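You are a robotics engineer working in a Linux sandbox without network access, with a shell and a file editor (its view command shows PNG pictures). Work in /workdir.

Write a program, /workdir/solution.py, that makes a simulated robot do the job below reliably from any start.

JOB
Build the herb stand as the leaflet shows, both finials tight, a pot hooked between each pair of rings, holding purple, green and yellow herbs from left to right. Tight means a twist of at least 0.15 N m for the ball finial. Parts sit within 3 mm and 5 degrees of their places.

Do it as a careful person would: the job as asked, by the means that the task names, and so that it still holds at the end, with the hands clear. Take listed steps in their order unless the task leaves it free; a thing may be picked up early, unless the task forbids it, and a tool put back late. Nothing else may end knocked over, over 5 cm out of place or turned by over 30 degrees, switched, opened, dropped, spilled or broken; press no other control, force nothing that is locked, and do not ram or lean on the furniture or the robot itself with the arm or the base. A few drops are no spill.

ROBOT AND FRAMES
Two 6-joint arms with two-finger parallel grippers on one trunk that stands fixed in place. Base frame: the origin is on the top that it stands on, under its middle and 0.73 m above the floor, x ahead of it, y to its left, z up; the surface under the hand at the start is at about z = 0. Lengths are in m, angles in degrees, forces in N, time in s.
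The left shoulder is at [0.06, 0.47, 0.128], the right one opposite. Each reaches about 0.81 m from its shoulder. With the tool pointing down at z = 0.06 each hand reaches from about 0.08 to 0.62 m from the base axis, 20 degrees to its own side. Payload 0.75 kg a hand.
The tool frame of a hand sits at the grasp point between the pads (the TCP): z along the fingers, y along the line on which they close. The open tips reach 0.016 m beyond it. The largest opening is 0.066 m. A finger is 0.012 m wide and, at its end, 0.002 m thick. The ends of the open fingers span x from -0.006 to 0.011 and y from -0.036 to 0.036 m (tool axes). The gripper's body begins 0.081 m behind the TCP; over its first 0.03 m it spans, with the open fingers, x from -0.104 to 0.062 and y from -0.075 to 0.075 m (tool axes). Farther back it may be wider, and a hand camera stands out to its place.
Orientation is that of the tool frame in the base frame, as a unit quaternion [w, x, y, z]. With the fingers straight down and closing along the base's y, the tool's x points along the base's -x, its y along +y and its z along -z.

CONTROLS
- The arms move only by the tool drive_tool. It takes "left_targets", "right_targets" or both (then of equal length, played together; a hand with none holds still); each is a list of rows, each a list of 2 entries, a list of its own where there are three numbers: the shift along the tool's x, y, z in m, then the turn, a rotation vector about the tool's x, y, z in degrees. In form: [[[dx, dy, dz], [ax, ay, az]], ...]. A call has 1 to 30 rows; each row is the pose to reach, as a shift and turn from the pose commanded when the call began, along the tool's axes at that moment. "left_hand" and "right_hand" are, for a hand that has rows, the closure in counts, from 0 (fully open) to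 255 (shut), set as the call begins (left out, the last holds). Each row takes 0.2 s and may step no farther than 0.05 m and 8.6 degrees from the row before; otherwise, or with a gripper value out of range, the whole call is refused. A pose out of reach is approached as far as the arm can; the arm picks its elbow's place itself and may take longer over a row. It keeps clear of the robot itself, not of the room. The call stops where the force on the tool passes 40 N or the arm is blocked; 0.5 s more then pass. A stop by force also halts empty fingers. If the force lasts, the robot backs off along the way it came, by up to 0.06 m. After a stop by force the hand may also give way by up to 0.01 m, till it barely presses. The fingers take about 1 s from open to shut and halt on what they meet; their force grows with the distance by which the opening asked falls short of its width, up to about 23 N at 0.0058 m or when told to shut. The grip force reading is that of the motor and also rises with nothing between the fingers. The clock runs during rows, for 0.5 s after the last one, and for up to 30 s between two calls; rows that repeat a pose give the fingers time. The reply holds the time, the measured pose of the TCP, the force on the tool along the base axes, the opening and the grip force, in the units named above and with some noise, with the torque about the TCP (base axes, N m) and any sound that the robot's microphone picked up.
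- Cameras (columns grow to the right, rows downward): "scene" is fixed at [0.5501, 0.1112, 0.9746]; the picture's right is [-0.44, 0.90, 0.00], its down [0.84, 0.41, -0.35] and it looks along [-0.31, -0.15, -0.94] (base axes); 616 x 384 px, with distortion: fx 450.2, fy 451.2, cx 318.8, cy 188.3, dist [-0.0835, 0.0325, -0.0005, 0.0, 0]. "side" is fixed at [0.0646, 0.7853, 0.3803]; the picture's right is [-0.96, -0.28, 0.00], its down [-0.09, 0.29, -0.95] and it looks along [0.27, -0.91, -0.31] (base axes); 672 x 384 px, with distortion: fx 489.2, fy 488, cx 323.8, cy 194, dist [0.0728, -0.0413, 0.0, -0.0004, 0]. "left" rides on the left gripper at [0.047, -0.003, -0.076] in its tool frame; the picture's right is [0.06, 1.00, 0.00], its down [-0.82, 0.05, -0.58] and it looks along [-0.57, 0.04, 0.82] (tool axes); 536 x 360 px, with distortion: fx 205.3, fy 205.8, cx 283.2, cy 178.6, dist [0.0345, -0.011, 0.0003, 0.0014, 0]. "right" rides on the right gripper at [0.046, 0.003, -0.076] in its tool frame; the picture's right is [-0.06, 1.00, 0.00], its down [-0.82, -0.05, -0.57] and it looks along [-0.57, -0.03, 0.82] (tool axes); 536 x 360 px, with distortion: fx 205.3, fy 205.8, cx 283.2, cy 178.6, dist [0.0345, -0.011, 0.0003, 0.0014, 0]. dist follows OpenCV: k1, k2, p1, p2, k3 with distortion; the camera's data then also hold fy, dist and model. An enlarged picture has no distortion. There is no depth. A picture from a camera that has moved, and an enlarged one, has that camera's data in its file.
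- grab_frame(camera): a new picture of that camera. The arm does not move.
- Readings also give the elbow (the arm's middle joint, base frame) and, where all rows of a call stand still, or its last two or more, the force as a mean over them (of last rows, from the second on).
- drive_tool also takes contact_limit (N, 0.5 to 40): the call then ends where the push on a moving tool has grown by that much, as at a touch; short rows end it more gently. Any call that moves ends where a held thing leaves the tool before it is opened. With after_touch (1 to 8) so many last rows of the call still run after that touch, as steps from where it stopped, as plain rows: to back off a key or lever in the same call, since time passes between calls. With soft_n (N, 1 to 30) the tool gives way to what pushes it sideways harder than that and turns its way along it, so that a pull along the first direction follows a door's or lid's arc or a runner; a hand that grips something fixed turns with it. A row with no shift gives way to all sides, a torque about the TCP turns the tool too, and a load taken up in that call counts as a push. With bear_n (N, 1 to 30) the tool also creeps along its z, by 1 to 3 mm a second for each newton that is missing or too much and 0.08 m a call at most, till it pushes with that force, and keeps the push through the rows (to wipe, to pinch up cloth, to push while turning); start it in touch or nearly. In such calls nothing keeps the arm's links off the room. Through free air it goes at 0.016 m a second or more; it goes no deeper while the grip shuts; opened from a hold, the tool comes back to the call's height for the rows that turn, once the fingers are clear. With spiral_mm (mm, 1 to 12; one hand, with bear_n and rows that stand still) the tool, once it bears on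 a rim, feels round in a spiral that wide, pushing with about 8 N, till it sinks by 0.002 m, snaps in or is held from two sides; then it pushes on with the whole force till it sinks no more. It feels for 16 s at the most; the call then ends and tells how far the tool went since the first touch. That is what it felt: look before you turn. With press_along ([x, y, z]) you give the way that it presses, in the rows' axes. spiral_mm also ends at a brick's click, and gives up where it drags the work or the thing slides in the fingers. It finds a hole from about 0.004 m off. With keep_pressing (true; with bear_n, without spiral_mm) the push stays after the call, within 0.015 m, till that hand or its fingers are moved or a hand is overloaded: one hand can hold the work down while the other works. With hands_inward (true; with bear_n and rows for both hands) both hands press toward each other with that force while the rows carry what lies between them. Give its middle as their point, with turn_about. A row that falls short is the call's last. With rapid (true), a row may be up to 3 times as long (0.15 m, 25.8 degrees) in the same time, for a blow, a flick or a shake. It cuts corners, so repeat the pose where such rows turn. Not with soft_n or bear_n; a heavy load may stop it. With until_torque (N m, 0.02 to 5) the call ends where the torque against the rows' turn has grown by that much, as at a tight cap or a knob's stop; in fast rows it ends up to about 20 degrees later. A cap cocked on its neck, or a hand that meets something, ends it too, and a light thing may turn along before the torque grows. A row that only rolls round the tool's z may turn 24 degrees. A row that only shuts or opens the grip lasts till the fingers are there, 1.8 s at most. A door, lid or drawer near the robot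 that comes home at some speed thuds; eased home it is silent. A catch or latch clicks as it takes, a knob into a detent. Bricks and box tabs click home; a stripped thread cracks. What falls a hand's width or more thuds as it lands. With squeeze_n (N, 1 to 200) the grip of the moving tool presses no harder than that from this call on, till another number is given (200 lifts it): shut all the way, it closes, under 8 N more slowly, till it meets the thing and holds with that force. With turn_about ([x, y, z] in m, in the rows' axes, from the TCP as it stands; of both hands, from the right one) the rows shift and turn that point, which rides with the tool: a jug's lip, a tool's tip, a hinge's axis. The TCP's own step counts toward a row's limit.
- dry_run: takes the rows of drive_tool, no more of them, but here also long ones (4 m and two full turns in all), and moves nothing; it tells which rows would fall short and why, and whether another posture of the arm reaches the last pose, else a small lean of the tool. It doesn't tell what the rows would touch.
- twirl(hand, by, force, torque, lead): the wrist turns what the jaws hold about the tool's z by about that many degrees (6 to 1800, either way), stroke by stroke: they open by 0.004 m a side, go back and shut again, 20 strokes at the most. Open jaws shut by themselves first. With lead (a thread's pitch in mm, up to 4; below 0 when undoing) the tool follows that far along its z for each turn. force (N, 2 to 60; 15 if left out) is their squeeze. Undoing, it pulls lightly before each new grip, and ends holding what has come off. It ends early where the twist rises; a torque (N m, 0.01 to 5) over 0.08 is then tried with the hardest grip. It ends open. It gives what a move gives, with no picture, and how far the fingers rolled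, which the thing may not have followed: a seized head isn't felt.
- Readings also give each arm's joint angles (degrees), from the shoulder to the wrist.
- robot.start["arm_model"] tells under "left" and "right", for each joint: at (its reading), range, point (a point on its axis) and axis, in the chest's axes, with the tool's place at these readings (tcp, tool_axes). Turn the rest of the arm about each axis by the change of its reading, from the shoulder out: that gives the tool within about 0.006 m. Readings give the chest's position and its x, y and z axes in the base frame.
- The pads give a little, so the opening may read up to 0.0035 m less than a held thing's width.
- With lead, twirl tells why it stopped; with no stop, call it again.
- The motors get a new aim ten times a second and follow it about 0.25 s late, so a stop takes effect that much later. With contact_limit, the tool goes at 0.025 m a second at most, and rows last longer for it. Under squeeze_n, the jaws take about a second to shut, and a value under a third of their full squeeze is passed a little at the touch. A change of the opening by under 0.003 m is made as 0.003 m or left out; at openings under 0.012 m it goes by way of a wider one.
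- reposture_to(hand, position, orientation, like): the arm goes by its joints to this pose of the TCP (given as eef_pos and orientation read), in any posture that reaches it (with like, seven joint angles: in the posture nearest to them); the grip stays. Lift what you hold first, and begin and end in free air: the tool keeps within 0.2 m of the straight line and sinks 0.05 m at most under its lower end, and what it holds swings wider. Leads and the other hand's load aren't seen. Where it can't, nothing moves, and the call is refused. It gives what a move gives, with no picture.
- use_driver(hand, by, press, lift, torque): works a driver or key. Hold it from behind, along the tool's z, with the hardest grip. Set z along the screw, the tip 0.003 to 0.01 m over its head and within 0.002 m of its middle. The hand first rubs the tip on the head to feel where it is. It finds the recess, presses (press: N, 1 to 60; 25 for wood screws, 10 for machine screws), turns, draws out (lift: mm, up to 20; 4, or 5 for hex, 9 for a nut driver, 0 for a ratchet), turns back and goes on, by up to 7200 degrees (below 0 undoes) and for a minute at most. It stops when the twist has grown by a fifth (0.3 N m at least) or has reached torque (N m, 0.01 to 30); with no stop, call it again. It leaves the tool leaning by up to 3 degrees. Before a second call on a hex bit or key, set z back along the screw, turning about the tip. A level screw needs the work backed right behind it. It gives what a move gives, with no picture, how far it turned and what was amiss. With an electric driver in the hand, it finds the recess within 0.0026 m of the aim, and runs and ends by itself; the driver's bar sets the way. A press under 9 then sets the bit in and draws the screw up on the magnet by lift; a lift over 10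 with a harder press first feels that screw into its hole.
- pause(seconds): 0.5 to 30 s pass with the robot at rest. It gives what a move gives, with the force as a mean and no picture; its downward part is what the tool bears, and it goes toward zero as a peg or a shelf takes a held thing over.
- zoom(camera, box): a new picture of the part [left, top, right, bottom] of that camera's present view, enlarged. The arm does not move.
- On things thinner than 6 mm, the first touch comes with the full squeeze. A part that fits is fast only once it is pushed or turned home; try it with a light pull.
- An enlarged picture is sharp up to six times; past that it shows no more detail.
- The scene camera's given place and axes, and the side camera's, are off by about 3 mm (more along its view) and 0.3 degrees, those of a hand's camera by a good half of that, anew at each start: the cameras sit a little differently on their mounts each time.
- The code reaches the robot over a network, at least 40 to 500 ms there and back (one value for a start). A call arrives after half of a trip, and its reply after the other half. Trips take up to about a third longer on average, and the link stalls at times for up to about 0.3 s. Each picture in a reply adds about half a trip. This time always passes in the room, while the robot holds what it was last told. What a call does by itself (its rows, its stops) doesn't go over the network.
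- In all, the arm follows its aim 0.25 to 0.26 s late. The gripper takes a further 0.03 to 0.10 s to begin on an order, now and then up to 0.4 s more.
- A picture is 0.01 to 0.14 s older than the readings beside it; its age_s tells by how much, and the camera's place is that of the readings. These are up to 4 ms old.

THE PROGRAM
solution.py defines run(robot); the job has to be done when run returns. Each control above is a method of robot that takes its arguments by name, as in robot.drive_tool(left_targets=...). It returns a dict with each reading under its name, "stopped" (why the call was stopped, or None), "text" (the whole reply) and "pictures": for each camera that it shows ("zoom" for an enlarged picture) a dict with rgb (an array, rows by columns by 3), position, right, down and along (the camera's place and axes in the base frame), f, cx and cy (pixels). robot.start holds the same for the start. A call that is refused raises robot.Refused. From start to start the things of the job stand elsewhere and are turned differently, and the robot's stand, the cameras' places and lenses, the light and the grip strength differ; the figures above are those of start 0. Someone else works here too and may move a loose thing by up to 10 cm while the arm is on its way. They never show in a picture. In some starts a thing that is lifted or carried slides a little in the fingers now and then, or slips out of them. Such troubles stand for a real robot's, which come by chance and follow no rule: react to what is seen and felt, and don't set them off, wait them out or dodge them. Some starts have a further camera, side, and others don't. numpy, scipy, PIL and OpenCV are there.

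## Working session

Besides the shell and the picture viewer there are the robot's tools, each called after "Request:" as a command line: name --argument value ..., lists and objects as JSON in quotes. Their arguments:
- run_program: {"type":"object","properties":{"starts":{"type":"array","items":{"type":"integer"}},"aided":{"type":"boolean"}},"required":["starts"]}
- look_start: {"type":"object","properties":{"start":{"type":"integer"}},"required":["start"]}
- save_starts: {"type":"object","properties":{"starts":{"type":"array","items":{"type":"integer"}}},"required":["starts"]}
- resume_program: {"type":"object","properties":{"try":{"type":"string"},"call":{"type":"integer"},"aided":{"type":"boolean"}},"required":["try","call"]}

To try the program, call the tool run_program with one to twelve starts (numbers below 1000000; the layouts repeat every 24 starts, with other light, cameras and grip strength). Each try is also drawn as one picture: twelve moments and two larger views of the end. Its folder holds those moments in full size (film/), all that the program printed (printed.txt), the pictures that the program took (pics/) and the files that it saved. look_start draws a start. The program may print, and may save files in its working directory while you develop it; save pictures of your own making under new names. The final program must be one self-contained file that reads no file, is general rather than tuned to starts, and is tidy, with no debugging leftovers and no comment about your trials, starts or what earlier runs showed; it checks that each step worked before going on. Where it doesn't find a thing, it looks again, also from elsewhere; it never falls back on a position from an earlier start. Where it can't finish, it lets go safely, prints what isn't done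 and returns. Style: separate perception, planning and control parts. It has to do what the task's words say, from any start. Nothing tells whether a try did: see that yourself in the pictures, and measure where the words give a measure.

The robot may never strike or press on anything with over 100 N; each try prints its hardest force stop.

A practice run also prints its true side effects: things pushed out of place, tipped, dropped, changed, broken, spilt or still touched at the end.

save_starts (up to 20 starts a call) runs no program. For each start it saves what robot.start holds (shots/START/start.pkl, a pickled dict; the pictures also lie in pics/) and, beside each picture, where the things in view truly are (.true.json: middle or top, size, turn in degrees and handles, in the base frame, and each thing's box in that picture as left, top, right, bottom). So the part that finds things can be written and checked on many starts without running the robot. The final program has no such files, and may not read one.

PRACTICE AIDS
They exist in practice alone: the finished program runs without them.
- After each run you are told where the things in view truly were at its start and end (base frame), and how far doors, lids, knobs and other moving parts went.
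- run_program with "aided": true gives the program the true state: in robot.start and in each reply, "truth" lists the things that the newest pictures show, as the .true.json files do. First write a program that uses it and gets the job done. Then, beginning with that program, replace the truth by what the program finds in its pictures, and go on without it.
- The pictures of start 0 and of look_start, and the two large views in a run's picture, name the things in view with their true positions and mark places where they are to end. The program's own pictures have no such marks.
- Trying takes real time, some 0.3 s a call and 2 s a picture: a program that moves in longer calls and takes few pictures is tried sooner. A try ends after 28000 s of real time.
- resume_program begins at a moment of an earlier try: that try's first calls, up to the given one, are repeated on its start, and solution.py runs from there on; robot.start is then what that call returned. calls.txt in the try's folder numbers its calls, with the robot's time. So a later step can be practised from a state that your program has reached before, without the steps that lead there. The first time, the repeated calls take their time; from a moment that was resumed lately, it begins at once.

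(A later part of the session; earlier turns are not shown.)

```bash
cd /workdir && cat src/g_plan.py
```

```text
# ======================================================================================
# Planning: room to move, grasps, and ways
# ======================================================================================

BLADE_SKIN = Shape([Solid(BLADE, BLACK)]).skin(7 * MM)
FINGER_SKIN = np.concatenate([BLADE_SKIN, Shape([hidden(KNUCKLE)]).skin(16 * MM)])
PALM_SKIN = PALM.skin(28 * MM)
ROOMY, RUNG = 0.03, 0.015


def box_distance(points, low, high):
    return np.linalg.norm(np.maximum(np.maximum(low - points, points - high), 0), axis=-1)


def clearance(points, radii, bodies, most=ROOMY):
    """For each set of balls, the least distance to any of the bodies, up to a limit."""
    flat, radii = points.reshape(-1, 3), np.broadcast_to(radii, points.shape[:-1]).ravel()
    gap = np.full(len(flat), most)
    for body in bodies:
        radius = radii + body.margin
        world, reach = body.world, most + radius.max()
        corners = apply(world, body.shape.points)
        low, high = corners.min(0) - reach, corners.max(0) + reach
        near = np.flatnonzero(flat[:, 2] < high[2])
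        near = near[np.all((flat[near] > low) & (flat[near] < high), 1)]
        local = apply(inverse(world), flat[near])
        for solid in body.shape.solids if len(near) else ():
            rough = box_distance(local, solid.low, solid.high)
            close = rough - radius[near] < gap[near]
            depth = (local[close] @ solid.planes[:, :3].T + solid.planes[:, 3]).max(1)
            which = near[close]
            gap[which] = np.minimum(gap[which], np.where(depth > 0, np.maximum(depth, rough[close]), depth) - radius[which])
    return gap.reshape(points.shape[:-1]).min(-1)


def arm_balls(limb, q, gap, load=None):
    """Balls that cover the arm for each set of joint readings; their radii hold the safety margins."""
    finger = FINGER_SKIN + Y * gap / 2
    points = np.concatenate([finger, finger * [1, -1, 1], PALM_SKIN] + ([] if load is None else [load]))
    radii = np.interp(points[:, 2], [-0.09, -0.04, 0.01], [0.010, 0.005, 0.001])
    radii[len(points) - (0 if load is None else len(load)):] = 0
    tool = limb.true_pose(q)
    points = points @ np.swapaxes(tool[:, :3, :3], 1, 2) + tool[:, None, :3, 3]
    elbow, wrist = limb.elbow_and_wrist(q)
    forearm = elbow[:, None] + np.linspace(0, 1, 6)[:, None] * (wrist - elbow)[:, None]
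    return np.concatenate([points, forearm], 1), np.concatenate([radii, [0.078, 0.06, 0.055, 0.055, 0.055, 0.055]])


def line(a, b, step=0.01):
    """Poses on the straight way from one pose to another, the first left out."""
    distance, angle = apart(a, b)
    count, twist = max(1, math.ceil(distance / step), math.ceil(angle / 4)), twist_to(a, b)
    return np.array([nudge(a, twist * (k + 1) / count) for k in range(count)])


def standoff(kind, grasp):
    """How far the tool has to draw back from a grasp for its fingers to be well clear of the thing."""
    points = apply(inverse(grasp.tool), kind.skin)
    return FINGER_TIP + 0.02 - points[np.abs(points[:, 0]) < 0.035, 2].min()


class Place:
    """A pose for a part, with the shifts from it by which the part comes in or goes out.

    With less to spare, holds nearer to the joints' limits and to other things will do there.
    The tilt limits how far the tool is from pointing down, the slope how far its closing line is from level.
    """

    def __init__(self, at, way=(Z * 0.03,), spare=1.0, tilt=78, slope=27):
        self.at, self.way, self.spare, self.tilt, self.slope = at, list(way), spare, tilt, slope


class Seat:
    """Where a part belongs: a pose in the axes of another thing.

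    Its gates are the heights over that pose at which the part passes an opening, each with the
    aim that this takes (both in mm). Its mates are the parts that have those openings. A part
    is through a gate when it has sunk past it by the entry depth.
    """

    entry, tilt = 0.003, 78

    def __init__(self, name, kind, base, at, gates, mates=(), colour=None):
        self.name, self.kind, self.base, self.local = name, kind, base, pose(np.array(at) * MM)
        self.gates, self.mates, self.colour = np.array(gates) * MM, list(mates), colour
        self.top = self.gates[0, 0] + 0.014
        self.part, self.spin = None, np.eye(4)

    def where(self):
        return self.base.world @ self.local

    def shift(self, height):
        """From the seat to where the part is at a height on its way in."""
        return Z * height

    def above(self, height):
        return shifted(self.where() @ self.spin, self.shift(height))

    def height(self, part):
        """How far each of a part's key points is over its place."""
        return (apply(part.world, part.kind.keys) - apply(self.above(0), part.kind.keys))[:, 2]

    def holds(self, part):
        """Whether a part sits in its place; a herb's ragged outline allows only a rougher measure."""
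        distance = np.linalg.norm(part.middle - apply(self.above(0), part.shape.middle))
        angle = angle_between(part.world[:3, 2], self.where()[:3, 2]) if part.kind.round else apart(part.world, self.above(0))[1]
        return max(distance / 0.003, angle / 5) < (3 if part.kind is HERBS else 1)

    def takes(self, part):
        return part.kind is self.kind and part.colour == self.colour

    def near(self, part):
        return self.takes(part) and np.linalg.norm((part.world - self.where())[:2, 3]) < 0.02 and self.height(part).min() > -0.015

    def place(self, spare=1.0):
        return Place(self.where(), [self.shift(self.top), self.shift(self.top / 2)], spare, self.tilt)


class RailSeat(Seat):
    """A rail's place: across the tops of the posts."""

    def where(self):
        a, b = (apply(post.world, Z * (SHOULDER + 10) * MM) * [1, 1, 0] for post in self.mates)
        return pose((a + b) / 2, turn(Z, heading(a - b) - 90)) @ self.local


class StudSeat(Seat):
    """A finial's place: upright under the top of a post's stud."""

    entry, tilt = 0.0015, 5

    def where(self):
        return pose(apply(self.base.world, Z * STUD_TOP * MM)) @ self.local

    def holds(self, part):
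        return part.tight and super().holds(part)


class HookSeat(Seat):
    """A pot's place on the round rail. The pot comes from the robot's side and meets the rail with the flare of its hook."""

    def where(self):
        return pose(self.base.world[:3, 3], turn(Z, wrap(heading(self.base.world[:3, 1]) - 90, 180))) @ self.local

    def shift(self, height):
        return Z * height - self.where()[:3, 0] * np.interp(height, [0.004, 0.012, 0.024, 0.031], [0, 0.0014, 0.0014, 0.012])


Rating = collections.namedtuple("Rating", "cost spin")
Leg = collections.namedtuple("Leg", "cost hold place taker", defaults=[None])


def cheapest(legs):
    return min(legs, key=lambda leg: leg.cost, default=None)


class Planner:
    """Chooses holds, each a hand and a grasp, and ways. It shuns a hold at a place where it has failed."""

    REGRASP = 1.5

    def __init__(self, world):
        self.world, self.failures = world, []

    def obstacles(self, hand, but=(), other_arm=True):
        world = self.world
        others = world.limbs[OTHER[hand]].bodies if other_arm else []
        return world.things(list(but) + [world.limbs[hand].held]) + [world.walls] + others

    def room(self, hand, tools, gap, obstacles, most=0.012):
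        """For each tool pose, the joints' slack in degrees and the clearance, which is below zero if out of reach."""
        limb = self.world.limbs[hand]
        q = limb.joints_for(tools)
        slack, clear = limb.kin.slack(q), np.full(len(q), -1.0)
        if np.any(slack > 0):
            clear[slack > 0] = clearance(*arm_balls(limb, q[slack > 0], gap), obstacles, most)
        return slack, clear

    def rate(self, part, place, holds=None):
        """The cost of holding a part at a place, for each hold that will do there, with the best of the part's symmetric turns.

        The hold that the part is in counts as it really is, and needs nothing to spare.
        """
        kind, rated = part.kind, {}
        for hand, grasp in itertools.product(HANDS, kind.grasps) if holds is None else holds:
            limb, obstacles = self.world.limbs[hand], self.obstacles(hand, [part], other_arm=False)
            actual = limb.held is part and grasp is part.grasp
            tools = place.at @ kind.spins @ (inverse(part.local) if actual else grasp.tool)
            spare = 0 if actual else place.spare
            tilt, slope = np.arccos(np.clip(-tools[:, 2, 2], -1, 1)) / DEG, np.arcsin(np.minimum(np.abs(tools[:, 2, 1]), 1)) / DEG
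            left = np.flatnonzero((tilt < min(place.tilt, 78 - 10 * spare)) & (slope < place.slope + 5 * actual))
            slack, clear = np.full(len(tools), 15.0), np.full(len(tools), 0.012)
            back = standoff(kind, grasp)
            for station in [tools] + [tools @ pose(-Z * d) for d in (back, back / 2)] + [pose(shift) @ tools for shift in place.way]:
                if len(left):
                    s, c = self.room(hand, station[left], grasp.opening, obstacles)
                    slack[left], clear[left] = np.minimum(slack[left], s), np.minimum(clear[left], c)
                    left = left[(s > 2.5 * spare) & (c > 0.003 * (spare - 1))]
            if len(left):
                cost = (tilt / 45) ** 2 + (limb.joints_for(tools)[:, 5] / 240) ** 2 + grasp.cost
                cost += np.interp(slack, [0, 7, 15], [3.5, 0.5, 0]) + 1 - clear / 0.012
                cost += sum(0.5 + (g is grasp) for (h, g), at in self.failures if h == hand and apart(at, place.at)[0] < 0.03)
                best = left[np.argmin(cost[left])]
                rated[hand, grasp] = Rating(cost[best], kind.spins[best])
        return rated

    def spin_for(self, part, place, hold):
        """The best of a part's symmetric turns for a hold at a place; None if none will do."""
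        rated = self.rate(part, place, [hold])
        return rated[hold].spin if rated else None

    def free_spots(self, part):
        """Spots where a part can be put down, those with the most room first: a few in the middle, and a few on each side."""
        world = self.world
        grid = itertools.product((-0.26, -0.22, -0.18, -0.145, -0.12, -0.1, -0.05, 0, 0.05, 0.11), np.arange(-0.45, 0.46, 0.05), [0])
        spots = apply(world.board.world, list(grid))
        floors = np.array([[world.floor(at + 0.04 * d, POTS) for d in (X, -X, Y, -Y)] for at in spots])
        spots[:, 2] = floors[:, 0]
        others, aside = world.things([part, world.table, world.board]), spots[:, 1] - world.board.world[1, 3]
        low = clearance(spots[:, None] + Z * 0.012 + lathe([(24, 0)], sides=10) * MM, 0.0, others + [world.board], 0.004)
        wide = clearance(spots[:, None] + Z * 0.04, 0.0, others, 0.12)
        around = clearance(spots[:, None] + Z * 0.15, 0.0, others, 0.2)
        free = (np.ptp(floors, axis=1) == 0) & (floors[:, 0] < 0.01) & (low > 0.0035) & (wide > 0.055) & (spots[:, 0] > 0.06)
        zones, kept = np.digitize(aside, [-0.17, 0.17]), []
        for k in np.argsort(0.15 * np.abs(aside) - wide - 0.5 * around):
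            full = sum(zones[j] == zones[k] for j in kept) >= (3 if zones[k] == 1 else 2)
            if free[k] and not full and all(np.linalg.norm(spots[k] - spots[j]) > 0.06 for j in kept):
                kept.append(k)
        return spots[kept]

    def relays(self, part, rest):
        """Places on the free spots where a part rests in a given way."""
        kind, others = part.kind, self.world.things([part, self.world.table])
        yaws = [0] if kind.round and rest[2, 2] > 0.9 else range(0, 360, 45)
        for at, yaw in itertools.product(self.free_spots(part), yaws):
            turned = pose(rotation=turn(Z, yaw)) @ rest
            placed = shifted(turned, at - apply(turned, kind.shape.middle) * [1, 1, 0])
            if clearance(apply(placed, kind.skin)[None] + Z * 0.004, 0.0, others)[0] > 0.003:
                yield Place(placed)

    def resting_places(self, part):
        """Where a held part can be set aside: a rail on its bearers, other parts on a free spot."""
        if part.kind not in RAILS:
            for rest in part.kind.rests:
                yield from self.relays(part, rest)
            return
        for roll, x in itertools.product((0, 90, -90), (-0.154, -0.096, -0.125)):
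            placed = self.world.board.world @ pose((x, 0, BEARER_TOP * MM + 0.006), turn(Y, roll))
            if clearance(apply(placed, part.kind.skin)[None], 0.0, self.world.loose())[0] > 0.01:
                yield Place(placed)

    def route(self, part, here, goal):
        """The first leg of the best way to a goal, for a part that starts in one of the holds rated in here; None if there is none."""
        direct = [Leg(here[hold].cost + rating.cost, hold, goal) for hold, rating in self.rate(part, goal, here).items()]
        if not here or (direct and cheapest(direct).cost < 2.5 * self.REGRASP):
            return cheapest(direct)
        detours = self.hand_overs if part.kind in (PLATES, *RAILS) else self.stopovers
        return cheapest(direct + list(detours(part, here, self.rate(part, goal))))

    def stopovers(self, part, here, there):
        """Legs to places where a part is put down for a new grasp; one that lies may have to be turned round first."""
        def link(a, b):
            return cheapest(Leg(a[hold].cost + b[hold].cost, hold, None) for hold in a if hold in b)

        stops = [(there, 0.0)] if there else []
        for rest in part.kind.rests[:2]:
            legs, onward, stops = [], stops, []
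            for place in self.relays(part, rest) if onward else ():
                rated = self.rate(part, place)
                stop = self.REGRASP + 2.5 * abs(place.at[1, 3])
                rests = [stop + leg.cost + cost for later, cost in onward if (leg := link(rated, later))]
                if rests:
                    stops.append((rated, min(rests)))
                    if first := link(here, rated):
                        legs.append(Leg(first.cost + min(rests), first.hold, place))
            if legs:
                return legs
        return []

    def hand_overs(self, part, here, there):
        """Legs to places in the air where the other hand takes a part over."""
        for x, z, roll in itertools.product((-0.11, -0.06), (0.16, 0.22), (-45, 45, -25, 25)):
            place = Place(self.world.board.world @ pose((x, 0, z), turn(Y, roll)), slope=55)
            givers, takers = self.rate(part, place, here), self.rate(part, place, there)
            for (hand, grasp), given in givers.items():
                tool = place.at @ given.spin @ (inverse(part.local) if part.grasp else grasp.tool)
                giver = [Node(tool @ pose(Y * s * grasp.opening / 2), shape=FINGERS[s]) for s in BOTH] + [Node(tool, shape=PALM)]
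                for taker, taken in takers.items():
                    if taker[0] != hand:
                        tools = place.at @ taken.spin @ taker[1].tool @ [pose(-Z * d) for d in (0, 0.03)]
                        clear = self.room(taker[0], tools, taker[1].opening, giver, 0.02)[1].min()
                        cost = here[hand, grasp].cost + given.cost + taken.cost + there[taker].cost + self.REGRASP
                        if clear > 0.004:
                            yield Leg(cost + 3 * (1 - clear / 0.02), (hand, grasp), place, taker)

    def vantages(self, hand, points, but=()):
        """Tool poses, best first, from which a free hand sees some points well, and across the other hand's view."""
        world, target, tools = self.world, points.mean(0), []
        limb, other = world.limbs[hand], world.limbs[OTHER[hand]]
        for yaw, away, slope, aside in itertools.product(range(0, 360, 15), (0.17, 0.22, 0.28), (28, 42), (28, 42)):
            axes = pointing_down(yaw, aside + slope - 90)
            tools.append(pose(target - turn(Z, yaw) @ turn(Y, slope) @ X * away - axes @ limb.camera.local[:3, 3], axes))
        tools = np.array(tools)
        slack, clear = self.room(hand, tools, WIDEST, self.obstacles(hand), 0.02)
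        screens = [b for b in world.things([world.foot, world.board, world.table, *but]) + other.bodies]
        rated = []
        for tool in tools[(slack > 4) & (clear > 0.018)]:
            eye = apply(tool, limb.camera.local[:3, 3])
            seen = np.mean(cast(eye, unit(points - eye), screens)[0] > np.linalg.norm(points - eye, axis=1))
            across = abs(math.sin((heading(target - eye) - heading(target - other.camera.world[:3, 3])) * DEG))
            rated.append((2 * seen + 0.6 * across - 3 * np.linalg.norm(target - eye) - (limb.joints_for(tool)[5] / 200) ** 2, tool))
        return [tool for _, tool in sorted(rated, key=lambda r: -r[0])]

    def ladder(self, limb, end, clear_of):
        """Joint readings that rise from a tool pose as far as there is room: straight up, or aslant where that gets higher."""
        outward, best = unit((end[:3, 3] - limb.kin.shoulder) * [1, 1, 0]), []
        heights = np.arange(0, 0.3, RUNG)
        for slant in (0 * outward, -0.6 * outward, 0.8 * outward, np.cross(Z, outward), np.cross(outward, Z)):
            rungs = limb.joints_for(np.array([shifted(end, (Z + slant) * h) for h in heights]))
            clear = clear_of(rungs)
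            least = np.minimum(clear[0] - 0.002 + 0.1 * heights, 0.01) if slant.any() else min(clear[0] - 0.002, 0.002)
            count = 1 + int(np.cumprod(((limb.kin.slack(rungs) > 0) & (clear > least))[1:]).sum())
            if not len(best) or count > len(best) + 2:
                best = rungs[:count]
            if end[2, 3] + RUNG * len(best) > 0.27:
                break
        return best

    def way_to(self, hand, goal, gap, but=()):
        """Joint readings that lead to a tool pose: up, across and down, as low as leaves room. None if there is no way."""
        limb = self.world.limbs[hand]
        obstacles, start = self.obstacles(hand, but), limb.hand.world
        load = None if limb.held is None else apply(limb.held.local, limb.held.kind.skin)

        def clear_of(q):
            return clearance(*arm_balls(limb, q, gap, load), obstacles)

        ends = [self.ladder(limb, end, clear_of) for end in (start, goal)]
        if limb.kin.slack(ends[1][0]) < 0 or clear_of(ends[1][:1])[0] < -0.004:
            return None
        best, best_clear = None, 0.002
        for height in np.arange(min(start[2, 3], goal[2, 3]), max(start[2, 3], goal[2, 3]) + 0.25, 2 * RUNG):
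            up, down = (rungs[:max(1, round((height - end[2, 3]) / RUNG) + 1)] for rungs, end in zip(ends, (start, goal)))
            for via in ([], [np.r_[up[-1][0], -8, 75, 0, 100, up[-1][5]], np.r_[down[-1][0], -8, 75, 0, 100, down[-1][5]]]):
                corners = [up[-1], *via, down[-1]]
                across = np.concatenate([np.linspace(a, b, 2 + int(np.max(np.abs(b - a) / [1.5, 1.5, 1.5, 4, 4, 6])))
                                         for a, b in zip(corners, corners[1:])])
                clear = clear_of(across).min()
                clear = min(clear, 0.01 + clear / 4) if via else clear
                if clear > best_clear:
                    best, best_clear = [up, across, down[::-1]], clear
                if clear >= 0.02:
                    return best
        return best
```

```bash
cd /workdir && sed -n 1,290p src/j_job.py
```

```text
# ======================================================================================
# The job: taking parts up and setting them down
# ======================================================================================

class Handler:
    def __init__(self, world, eyes, planner):
        self.world, self.eyes, self.planner = world, eyes, planner

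    def reach(self, arm, part, grasp, start):
        """Brings the open hand round a part. Gives False if the part was found a little elsewhere, so that the plan has to be made anew."""
        kind, hold = part.kind, (arm.name, grasp)
        part.local = part.local @ self.planner.spin_for(part, start, hold)
        planned, back = part.world, pose(-Z * standoff(kind, grasp))
        arm.travel(planned @ grasp.tool @ back, grasp.opening)
        part.doubt_on_floor(2.5, 1 if kind in RAILS else 4, 2)
        if part not in self.eyes.look([arm.name], [part], [(arm.name, part.corners())]):
            raise Lost(part, "is not where it was")
        if kind is POTS and self.eyes.agreement < 0.85:
            self.eyes.reconsider(arm.name, part)
        moved, turned = apart(planned, part.world)
        if moved > 0.008 or turned > 10 or not self.planner.rate(part, Place(part.world, start.way, start.spare - 0.5), [hold]):
            return False
        arm.slide(part.world @ grasp.tool @ back)
        arm.slide(part.world @ grasp.tool @ pose(-Z * 0.005))
        part.doubt_on_floor(1, 0.3 if kind in RAILS else 2, 1.5)
        self.eyes.look([arm.name], [part])
        arm.settle(part.world @ grasp.tool, [grasp.point], 0.8 * MM, 1.5 * MM)
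        return True

    def seize(self, arm, part, grasp):
        """Shuts the hand on a part; if it isn't between the fingers, opens and draws back. Tells whether it was."""
        arm.grip(0.0, squeeze_n=FULL_SQUEEZE)
        if grasp.catches(arm.limb.gap):
            return True
        self.draw_back(arm, part, grasp)
        return False

    def carry(self, arm, part, grasp):
        """Lets a part ride on the hand that has shut on it; the pads have squared it and put it in their middle."""
        part.ride_on(arm.limb.hand)
        part.grasp, part.spotter, arm.limb.held = grasp, None, part
        off = twist_to(pose(grasp.point), part.local @ grasp.tool @ pose(grasp.point)) * [1, 0, 1, 0, 1, 0]
        part.local = nudge(pose(grasp.point), off) @ pose(-grasp.point) @ inverse(grasp.tool)

    def pick(self, arm, part, grasp, start):
        """Takes a part up; gives False if the plan has to be made anew."""
        if not self.reach(arm, part, grasp, start):
            return False
        if not self.seize(arm, part, grasp):
            raise Lost(part, "was not caught")
        self.carry(arm, part, grasp)
        arm.slide(shifted(arm.pose, start.way[0]), 0.01)
        self.check_hold(arm)
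        return True

    def check_hold(self, arm, scale=1.0, also=(), close_ups=(), watchers=()):
        """Looks how the held part lies in the fingers."""
        part = arm.limb.held
        for widening in (1, 4):
            part.doubt_in_hand(max(scale * widening, widening - 1))
            if part in self.eyes.look([arm.name, *watchers], [part, *also], close_ups):
                return
        raise Unseen(f"the {part.name} is not to be seen in the {arm.name} hand")

    def open_hand(self, arm, grasp):
        part, arm.limb.held = arm.limb.held, None
        if part is not None:
            part.ride_on(None)
            part.grasp = None
        arm.grip(grasp.opening)

    def draw_back(self, arm, part, grasp):
        """Lets go and takes the fingers clear of the part."""
        self.open_hand(arm, grasp)
        arm.slide(arm.pose @ pose(-Z * standoff(part.kind, grasp)))

    def turned_to_suit(self, arm, place):
        """The pose at a place for the part that a hand holds."""
        part = arm.limb.held
        spin = self.planner.spin_for(part, place, (arm.name, part.grasp))
        if spin is None:
            raise NoWay(f"the {arm.name} arm can't bring the {part.name} there as it is held")
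        return place.at @ spin

    def put_down(self, arm, place):
        part, at = arm.limb.held, self.turned_to_suit(arm, place)
        arm.travel(shifted(at, Z * 0.014) @ inverse(part.local))
        with contextlib.suppress(Unseen):
            self.check_hold(arm)
        arm.settle(shifted(at, Z * 0.005) @ inverse(part.local), [part.grasp.point], 2 * MM, 2 * MM)
        arm.sink(part.world[2, 3] - at[2, 3] + 0.001)
        self.draw_back(arm, part, part.grasp)
        part.put(at)
        part.doubt_on_floor(2, 4, 2)
        if part not in self.eyes.look([arm.name], [part]):
            raise Lost(part, "did not stay where it was put")

    def hand_over(self, giver, taker, place, grasp):
        """Passes a part from one hand to the other in the air."""
        part = giver.limb.held
        giver.travel(self.turned_to_suit(giver, place) @ inverse(part.local))
        self.check_hold(giver)
        spin = self.planner.spin_for(part, Place(part.world, spare=0, slope=90), (taker.name, grasp))
        if spin is None:
            raise NoWay(f"the {taker.name} arm can't take the {part.name} over")
        part.local = part.local @ spin
        taker.travel(part.world @ grasp.tool @ pose(-Z * 0.11), grasp.opening)
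        for back in (standoff(part.kind, grasp), 0.005):
            taker.slide(part.world @ grasp.tool @ pose(-Z * back))
            self.check_hold(giver, watchers=[taker.name])
        taker.settle(part.world @ grasp.tool, [grasp.point], 0.8 * MM, 1.5 * MM)
        if not self.seize(taker, part, grasp):
            taker.slide(taker.pose @ pose(-Z * 0.07))
            raise Trouble(f"the {taker.name} hand did not catch the {part.name}")
        self.open_hand(giver, part.grasp)
        self.carry(taker, part, grasp)
        giver.slide(giver.pose @ pose(-Z * 0.11))
        self.check_hold(taker)

    def set_aside(self, arm):
        """Puts a held part down wherever it can be done."""
        for place in self.planner.resting_places(arm.limb.held):
            with contextlib.suppress(NoWay):
                return self.put_down(arm, place)
        raise NoWay(f"there is no place to set the {arm.limb.held.name} down")


# ======================================================================================
# The job: fitting parts
# ======================================================================================

class Fitter:
    """Brings a held part into its seat by eye, while the free hand watches from the side."""

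    HOVER = 0.004
    SWING, THREAD_PITCH, RUNNING_SQUEEZE = 165.0, 0.00125, 10
    BINDING_TWIST, AIMED_TWIST, LEAST_TWIST = 0.08, 0.3, 0.2

    def __init__(self, eyes, scout, handler):
        self.eyes, self.scout, self.handler = eyes, scout, handler
        self.watchers = []

    def fit(self, arm, seat):
        part, grasp, other = arm.limb.held, arm.limb.held.grasp, OTHER[arm.name]
        seat.spin = inverse(seat.where()) @ self.handler.turned_to_suit(arm, seat.place())
        arm.travel(seat.above(seat.top) @ inverse(part.local))
        self.watchers = [other] if self.scout.watch(other, self.spots(part, other), [part, *seat.mates]) else []
        try:
            for gate, tolerance in seat.gates:
                self.enter(arm, part, seat, gate, tolerance)
            if part.kind is FINIALS:
                self.screw_on(arm, part, grasp, seat)
            else:
                self.lower_home(arm, part, seat)
        except Lost as loss:
            print(f"{seat.name}: {loss}")
        except Trouble:
            if arm.limb.held is not None:
                arm.slide(shifted(arm.pose, Z * (seat.top - seat.height(part).min())), 0.008)
            raise
        self.handler.draw_back(arm, part, grasp)
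        self.inspect(arm, part, seat)
        self.scout.park(other)

    def screw_on_anew(self, arm, part, grasp, seat):
        """Goes on with a finial that stands on its stud."""
        if self.handler.reach(arm, part, grasp, seat.place()):
            with contextlib.suppress(Lost):
                self.screw_on(arm, part, grasp, seat)
            self.handler.draw_back(arm, part, grasp)
            self.inspect(arm, part, seat)

    def spots(self, part, hand):
        """Points round those of a part's key points that lie on a hand's side."""
        keys = apply(part.world, part.kind.keys)
        side = SIDE[hand] * keys[:, 1]
        return np.concatenate([key + box(0, 0, 0.02, 0.02, -0.025, 0.025) for key in keys[side > side.max() - 0.1]])

    def look_at_seat(self, arm, seat, scale):
        """Looks closely at a held part and at what it is to meet."""
        part = arm.limb.held
        close_ups = [(hand, self.spots(part, hand)) for hand in self.watchers]
        for hand in HANDS if part.kind in RAILS else [arm.name]:
            spot = self.spots(part, hand)
            cameras = [arm.name, "scene"] if part.kind in RAILS else [arm.name]
            close_ups += [(camera, spot) for camera in cameras if self.eyes.faces(camera, spot.mean(0))]
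        for mate in seat.mates:
            mate.doubt(mate.world, 0.2, 0.15)
        self.handler.check_hold(arm, scale, seat.mates, close_ups, self.watchers)

    def align(self, arm, part, seat, height, tolerance, aside):
        """Brings a held part to just over an opening, or a little aside of that."""
        for round_ in range(4):
            self.look_at_seat(arm, seat, 1.0 if round_ == 0 else 0.3)
            goal, keys = shifted(seat.above(height), aside) @ inverse(part.local), apply(part.local, part.kind.keys)
            across, up = arm.miss(goal, keys)
            if round_ and across < 1.5 * tolerance and up < 0.003:
                return
            far = across > 0.004 or up > 0.005
            if far:
                arm.slide(goal, 0.006)
            arm.settle(goal, keys, tolerance)
            if tolerance > 1 * MM and across < 0.008:
                return

    def pass_gate(self, arm, part, seat, gate):
        """Lowers a held part through an opening; tells whether it went."""
        for step in (seat.height(part).max() - gate + 0.004, 0.003, 0.003):
            arm.sink(step)
            if seat.height(part).max() < gate - seat.entry:
                break
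        self.look_at_seat(arm, seat, 0.5)
        if part.kind is PLATES and seat.height(part).min() < gate - 0.7 * seat.entry < seat.height(part).max():
            self.ease_in(arm, part, seat)
        return seat.height(part).max() < gate - 0.7 * seat.entry

    def ease_in(self, arm, part, seat):
        """Moves a plate that has caught on one end of its slot toward the other end."""
        low, high = apply(part.world, part.kind.keys)[np.argsort(seat.height(part))]
        arm.slide(shifted(arm.meant, 0.002 * unit((low - high) * [1, 1, 0])), 0.001, False)
        arm.sink(0.002)
        self.look_at_seat(arm, seat, 0.5)

    def enter(self, arm, part, seat, gate, tolerance):
        for aside in (0 * X, 0 * X, Y, -Y, X, -X):
            self.align(arm, part, seat, gate + self.HOVER, tolerance, aside * 1.5 * tolerance)
            if self.pass_gate(arm, part, seat, gate):
                return
            arm.slide(shifted(arm.pose, Z * (gate + 2 * self.HOVER - seat.height(part).min())), 0.008)
        raise Trouble(f"the {part.name} would not go in")

    def lower_home(self, arm, part, seat):
        """Lowers a held part the rest of the way, till its seat bears it."""
        if seat.height(part).mean() > 0.008:
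            arm.slide(seat.above(0.005) @ inverse(part.local), 0.005, False)
        for _ in range(3):
            before = seat.height(part).mean()
            arm.sink(np.clip(before + 0.001, 0.002, 0.006))
            if seat.height(part).mean() < 0.0005 or before - seat.height(part).mean() < 0.0008:
                break

    def screw_on(self, arm, part, grasp, seat):
        """Runs a finial down its stud, stroke by stroke, and tightens it. One that binds too early is turned back for a new start."""
        self.handler.open_hand(arm, grasp)
        self.scout.park(OTHER[arm.name])
        self.watchers, jams, bound, sunk = [], 0, False, 0.0
        for stroke in range(20):
            arm.roll((self.SWING if jams > 1 else -self.SWING) - arm.rolled)
            self.centre_over(arm, part, grasp, sunk)
            part.tight = bound and not jams and self.tighten(arm, grasp)
            if part.tight:
                return
            arm.grip(0.0, squeeze_n=self.RUNNING_SQUEEZE)
            if not grasp.catches(arm.limb.gap):
                raise Lost(part, "has come off its stud")
            if jams > 1:
                arm.roll(-self.SWING - arm.rolled)
            height, before = seat.height(part).max(), arm.rolled
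            if stroke >= 3 and height > 0.006:
                arm.sink(0.0015)
            bound = arm.roll(self.SWING - before, until_torque=self.BINDING_TWIST)
            sunk = self.THREAD_PITCH * (arm.rolled - before) / 360
            arm.grip(grasp.opening)
            part.put(seat.above(max(height - sunk, 0)))
            jams = jams + 1 if bound and height > 0.004 else 0
        raise Trouble(f"the {part.name} would not tighten")

    def centre_over(self, arm, part, grasp, sunk):
        """Follows a finial down its stud with the open hand, and keeps the hand on its axis."""
        arm.sink(max(sunk, 0.0001))
        part.doubt(part.world, (0.5, 0.5, 1.5), 0.5)
        if part not in self.eyes.look([arm.name], [part]):
            raise Lost(part, "is not to be seen on its stud")
        goal = pose(apply(part.world, grasp.tool[:3, 3]), pointing_down(heading(-arm.pose[:3, 0])))
        across, up = arm.miss(goal, [grasp.point])
        if across > 0.0012 or up > 0.003 or angle_between(arm.pose[:3, 2], -Z) > 2:
            arm.settle(goal, [grasp.point], 0.7 * MM, 1.5 * MM)

    def tighten(self, arm, grasp):
        """Turns a finial on in small steps till the wrist feels the twist; tells whether it did. Ends with the hand open."""
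        arm.roll(5, 2)
        idle, most = arm.twist, 0.0
        arm.grip(0.0, squeeze_n=FULL_SQUEEZE)
        for _ in range(25):
            arm.roll(3, 1)
            most = max(most, arm.twist - idle)
            if most >= self.AIMED_TWIST:
                break
```

```bash
cd /workdir && sed -n 290,500p src/j_job.py; cat src/i_job.py
```

```text
                break
        arm.grip(grasp.opening)
        return most >= self.LEAST_TWIST

    def inspect(self, arm, part, seat):
        """Looks whether a part that was let go sits in its place; if so, it belongs to the stand from now on."""
        hands, sightings = [arm.name, *self.watchers], []
        for height, scale in [(0, 1), (0, 3)] + [(gate - seat.entry, 3) for gate, _ in seat.gates]:
            part.put(seat.above(height))
            part.doubt(part.world, np.array([1, 1, 2]) * scale, 1.5 * scale)
            if part in self.eyes.look(hands, [part], [(hand, part.corners()) for hand in hands]):
                if seat.holds(part):
                    part.ride_on(self.eyes.world.foot)
                    seat.part = part
                    return
                sightings.append((self.eyes.agreement, part.world))
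        if not sightings:
            raise Lost(part, "did not stay in its place")
        part.put(max(sightings, key=lambda sighting: sighting[0])[1])
        raise Trouble(f"the {part.name} does not sit right")


# ======================================================================================
# The job: the leaflet's steps
# ======================================================================================

STEPS = ("left post", "right post", "name plate", "square rail", "round rail", "left finial", "right finial",
         "left pot", "middle pot", "right pot", "purple herb", "green herb", "yellow herb")


class Job:
    ATTEMPTS = 16

    def __init__(self, robot):
        self.world = world = World(robot.start)
        self.eyes, self.planner = Eyes(robot, world), Planner(world)
        self.arms = {hand: Arm(robot, world, self.planner, hand) for hand in HANDS}
        self.scout = Scout(world, self.eyes, self.arms)
        self.handler = Handler(world, self.eyes, self.planner)
        self.fitter = Fitter(self.eyes, self.scout, self.handler)
        self.seats = []

    def leaflet_steps(self):
        """Yields the seats in the leaflet's order; each is worked out from the parts that are in place by then."""
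        foot, posts, pots = self.world.foot, [], []
        for s in BOTH:
            yield (seat := Seat("post", POSTS, foot, (SOCKET_X, s * SOCKET_Y, FOOT_TOP), [(SOCKET_TOP - FOOT_TOP, 0.35)]))
            posts.append(seat.part)
        yield Seat("name plate", PLATES, foot, (SLOT_X, 0, FOOT_TOP), [(SLOT_TOP - FOOT_TOP, 0.35)])
        yield RailSeat("square rail", SQUARE_RAILS, foot, (0, 0, FOOT_TOP + COLLAR_TOP + 8),
                       [(STUD_TOP - COLLAR_TOP, 1.2), (SHOULDER - COLLAR_TOP, 0.35)], posts)
        yield (rail := RailSeat("round rail", ROUND_RAILS, foot, (0, 0, FOOT_TOP + SHOULDER + 8), [(STUD_TOP - SHOULDER, 0.4)], posts))
        for post in posts:
            yield StudSeat("finial", FINIALS, post, (0, 0, SHOULDER + EYE_HEIGHT - STUD_TOP), [(STUD_TOP - SHOULDER - EYE_HEIGHT, 0.4)], [post])
        for y in POT_PLACES:
            yield (seat := HookSeat("pot", POTS, rail.part, (-HOOK_X, y, 5.9 - HOOK_UNDERSIDE), [(17, 0.6)], [rail.part]))
            pots.append(seat.part)
        for pot, colour in zip(pots, COLOURS):
            yield Seat(f"{colour} herb", HERBS, pot, (0, 0, 2), [(POT_RIM - 2, 1.2)], [pot], colour)

    @contextlib.contextmanager
    def trying(self, hold, place):
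        """Tells the planner if something goes wrong with a hold at a place."""
        try:
            yield self.arms[hold[0]]
        except Trouble:
            self.planner.failures.append((hold, place.at))
            raise

    def advance(self, seat):
        """Brings a part to a seat, or one leg of the way."""
        self.scout.review(seat)
        for hand, arm in self.arms.items():
            if (part := arm.limb.held) is not None:
                goal = seat.place()
                leg = seat.takes(part) and self.planner.route(part, {(hand, part.grasp): Rating(0, None)}, goal)
                return self.follow(leg, seat, goal) if leg else self.handler.set_aside(arm)
        parts = sorted(filter(seat.takes, self.world.loose()), key=lambda part: apart(part.world, seat.where())[0])
        if not parts:
            raise Trouble(f"no {seat.name} is to be found")
        if self.resume(parts[0], seat) or self.fetch(parts, seat, 1.0) or self.fetch(parts, seat, 0.5):
            return None
        for part in parts:
            self.scout.confirm(part)
        if not (self.fetch(parts, seat, 0.5) or self.make_room(parts[0]) or self.fetch(parts, seat, 0.0)):
            raise Trouble(f"no grasp brings a {seat.name} to its place")
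        return None

    def resume(self, part, seat):
        """Goes on with a finial that is on its stud already; tells whether there is one."""
        on_stud = part.kind is FINIALS and seat.near(part) and part.upright
        holds = self.planner.rate(part, seat.place()) if on_stud else {}
        if holds:
            hold = min(holds, key=lambda hold: holds[hold].cost)
            with self.trying(hold, seat.place()) as arm:
                self.fitter.screw_on_anew(arm, part, hold[1], seat)
        return bool(holds)

    def fetch(self, parts, seat, spare):
        """Takes up the first of some parts for which there is a way, and goes its first leg; tells whether there was one."""
        goal = seat.place(spare)
        for part in parts:
            way = goal.way if seat.near(part) else [Z * (0.045 if part.kind is POSTS else 0.03)]
            start = Place(part.world, way, spare)
            if leg := self.planner.route(part, self.planner.rate(part, start), goal):
                with self.trying(leg.hold, start) as arm:
                    picked = self.handler.pick(arm, part, leg.hold[1], start)
                if picked:
                    self.follow(leg, seat, goal)
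                return True
        return False

    def follow(self, leg, seat, goal):
        """Brings a held part to the end of a leg."""
        with self.trying(leg.hold, leg.place) as arm:
            if leg.place is goal:
                self.fitter.fit(arm, seat)
            elif leg.taker:
                self.handler.hand_over(arm, self.arms[leg.taker[0]], leg.place, leg.taker[1])
            else:
                self.handler.put_down(arm, leg.place)

    def make_room(self, part):
        """Sets aside a small part that stands close to one that can't be grasped; tells whether there was one."""
        distances = {other: np.linalg.norm(other.middle - part.middle) for other in self.world.loose() if other is not part}
        for other in sorted(distances, key=distances.get):
            start = Place(other.world, spare=0.5)
            holds = self.planner.rate(other, start) if other.kind in (POTS, HERBS, FINIALS) and distances[other] < 0.12 else {}
            if holds:
                hold = min(holds, key=lambda hold: holds[hold].cost)
                with self.trying(hold, start) as arm:
                    if self.handler.pick(arm, other, hold[1], start):
                        self.handler.set_aside(arm)
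                return True
        return False

    def forget(self, part):
        """Gives up a part that is lost, so that it will be looked for."""
        for limb in self.world.limbs.values():
            if limb.held is part:
                limb.held = None
        self.world.parts.remove(part)
        self.eyes.disproved.append(part)
        part.ride_on(None)

    def fill(self, seat):
        self.planner.failures.clear()
        for _ in range(self.ATTEMPTS):
            try:
                self.advance(seat)
            except Trouble as trouble:
                print(f"{seat.name}: {trouble}")
                if isinstance(trouble, Lost):
                    self.forget(trouble.part)
            if seat.part is not None:
                return
        raise Trouble(f"the {seat.name} could not be fitted")

    def build(self):
        self.scout.survey()
        for seat in self.leaflet_steps():
            self.seats.append(seat)
            self.fill(seat)

    def stand_back(self):
        """Sets down whatever is held, and takes the hands clear of the stand."""
        for hand, _ in itertools.product(HANDS, range(3)):
            try:
                if self.arms[hand].limb.held is not None:
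                    self.scout.park(OTHER[hand])
                    self.handler.set_aside(self.arms[hand])
            except Lost as loss:
                self.forget(loss.part)
            except Trouble as trouble:
                print(trouble)
        for _ in range(2):
            with contextlib.suppress(Trouble):
                self.scout.park_both()

    def undone(self):
        return STEPS[sum(seat.part is not None for seat in self.seats):]


def run(robot):
    job = Job(robot)
    try:
        job.build()
    except Trouble as trouble:
        print(f"Stopped: {trouble}.")
    finally:
        job.stand_back()
        print(f"Not done: {', '.join(job.undone())}." if job.undone() else "The herb stand is built.")

# ======================================================================================
# The job: finding the parts
# ======================================================================================

KIT = {ROUND_RAILS: 1, SQUARE_RAILS: 1, POTS: 3, HERBS: 3, POSTS: 2, PLATES: 1, FINIALS: 2}
HOLDERS = [(POSTS, (HOLDER_X, s * HOLDER_Y, BOARD_TOP)) for s in BOTH] + [(PLATES, (PLATE_HOLDER_X, 0, BOARD_TOP))]
COLOURS = ("purple", "green", "yellow")


class Scout:
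    """Moves the arms out of the way or to good viewpoints, and has the eyes find what is missing."""

    def __init__(self, world, eyes, arms):
        self.world, self.eyes, self.arms = world, eyes, arms

    def park(self, hand):
        arm, goal = self.arms[hand], pose((0.34, SIDE[hand] * 0.45, 0.3), pointing_down())
        if apart(arm.pose, goal)[0] > 0.04:
            arm.travel(goal, None if arm.limb.held else WIDEST)

    def park_both(self):
        """Parks the hands; one may have to wait till the other is out of its way."""
        with contextlib.suppress(NoWay):
            self.park("left")
        self.park("right")
        self.park("left")

    def watch(self, hand, points, but=()):
        """Brings a free hand to where it has a good view of some points; tells whether it got there."""
        for tool in self.arms[hand].planner.vantages(hand, points, but)[:5]:
            with contextlib.suppress(NoWay):
                self.arms[hand].travel(tool, WIDEST)
                return True
        return False

    def viewpoints(self):
        """Yields camera after camera: the fixed ones with the arms parked, then the hands' from over the table."""
        self.park_both()
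        yield from (camera for camera in ("scene", "side", "scene") if camera in self.eyes.whole)
        for hand in HANDS:
            for x, y in ((0.24, 0.3), (0.36, 0.3), (0.33, 0.14), (0.2, 0.1)):
                with contextlib.suppress(NoWay):
                    self.arms[hand].travel(pose((x, SIDE[hand] * y, 0.28), pointing_down(0, 15)))
                    if self.world.board is not None:
                        self.eyes.look([hand])
                    yield hand
            self.park(hand)

    def survey(self):
        world, eyes = self.world, self.eyes
        eyes.find_mounts()
        camera = next((camera for camera in self.viewpoints() if eyes.find_board(camera)), None)
        if camera is None:
            raise Trouble("the foot of the stand is not to be seen")
        eyes.find_leaflet([eyes.shoot(camera)])
        for hand in HANDS:
            for at, yaw in (((-0.08, 0.14, 0.23), 0), ((-0.03, 0.2, 0.24), -90)):
                with contextlib.suppress(NoWay):
                    self.arms[hand].travel(world.board.world @ pose(np.multiply(at, [1, SIDE[hand], 1]), pointing_down(SIDE[hand] * yaw)))
                    eyes.look([hand])
                    self.check_holders(hand)
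            self.park(hand)
        self.search()

    def missing(self):
        return {kind: count - len(self.world.of_kind(kind)) for kind, count in KIT.items() if len(self.world.of_kind(kind)) < count}

    def check_holders(self, camera):
        """Looks whether missing parts stand in the board's holders."""
        world, eyes = self.world, self.eyes
        for kind, home in HOLDERS:
            part = Part(kind, world.board.world @ pose(np.array(home) * MM))
            part.spotter = camera
            known = any(np.linalg.norm(other.middle - part.middle) < 0.02 for other in world.of_kind(kind))
            if kind in self.missing() and not known and eyes.faces(camera, part.middle) and not eyes.doubted(camera, part):
                part.doubt_on_floor(0.6, 1.5)
                if (eyes.presence(camera, part) or 0) > 0.7:
                    world.parts.append(part)

    def search(self):
        """Looks for the parts of the kit whose places aren't known."""
        world = self.world
        for round_, camera in enumerate(self.viewpoints()):
            view = self.eyes.shoot(camera)
            if camera == "side":
                self.eyes.orient([view], view.camera)
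            self.check_holders(camera)
            for kind, count in self.missing().items():
                likely = kind in RAILS and round_ == 0
                near = apply(world.board.world, (-0.125 if likely else 0, 0, 0))
                self.eyes.spot(camera, view, kind, count, near, 0.15 if likely else 0.7)
            if not self.missing():
                break
        else:
            self.eyes.disproved.clear()
        self.park_both()
        herbs = [herb for herb in world.of_kind(HERBS) if herb.colour is None]
        left = [colour for colour in COLOURS if colour not in [herb.colour for herb in world.of_kind(HERBS)]]
        names = max(itertools.permutations(left, len(herbs)), key=lambda order: sum(h.bloom.get(c, 0.1) for h, c in zip(herbs, order)))
        for herb, colour in zip(herbs, names):
            herb.colour = colour

    def review(self, seat):
        """With the arms parked, checks that the foot and the loose parts are still where they were, and looks for those that aren't.

        A post or plate that stands, and a part that is at its seat, show too little from above to be judged.
        """
        self.park_both()
        self.eyes.follow_foot("scene")
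        for part in self.world.loose():
            if not seat.near(part) and not (part.kind in (POSTS, PLATES) and part.upright):
                part.doubt_on_floor(2, 1 if part.kind in RAILS else 4, 2)
                share = self.eyes.presence("scene", part)
                if share is not None and share < 0.45:
                    self.world.parts.remove(part)
        if self.missing():
            self.search()

    def confirm(self, part):
        """Has the nearer hand take a close look at a part."""
        hand = "left" if part.middle[1] > 0 else "right"
        if self.watch(hand, part.corners(), [part]):
            part.doubt_on_floor(2.5, 1 if part.kind in RAILS else 4, 2)
            if part not in self.eyes.look([hand], [part], [(hand, part.corners())]):
                raise Lost(part, "is not where it seemed to be")
            self.park(hand)
```

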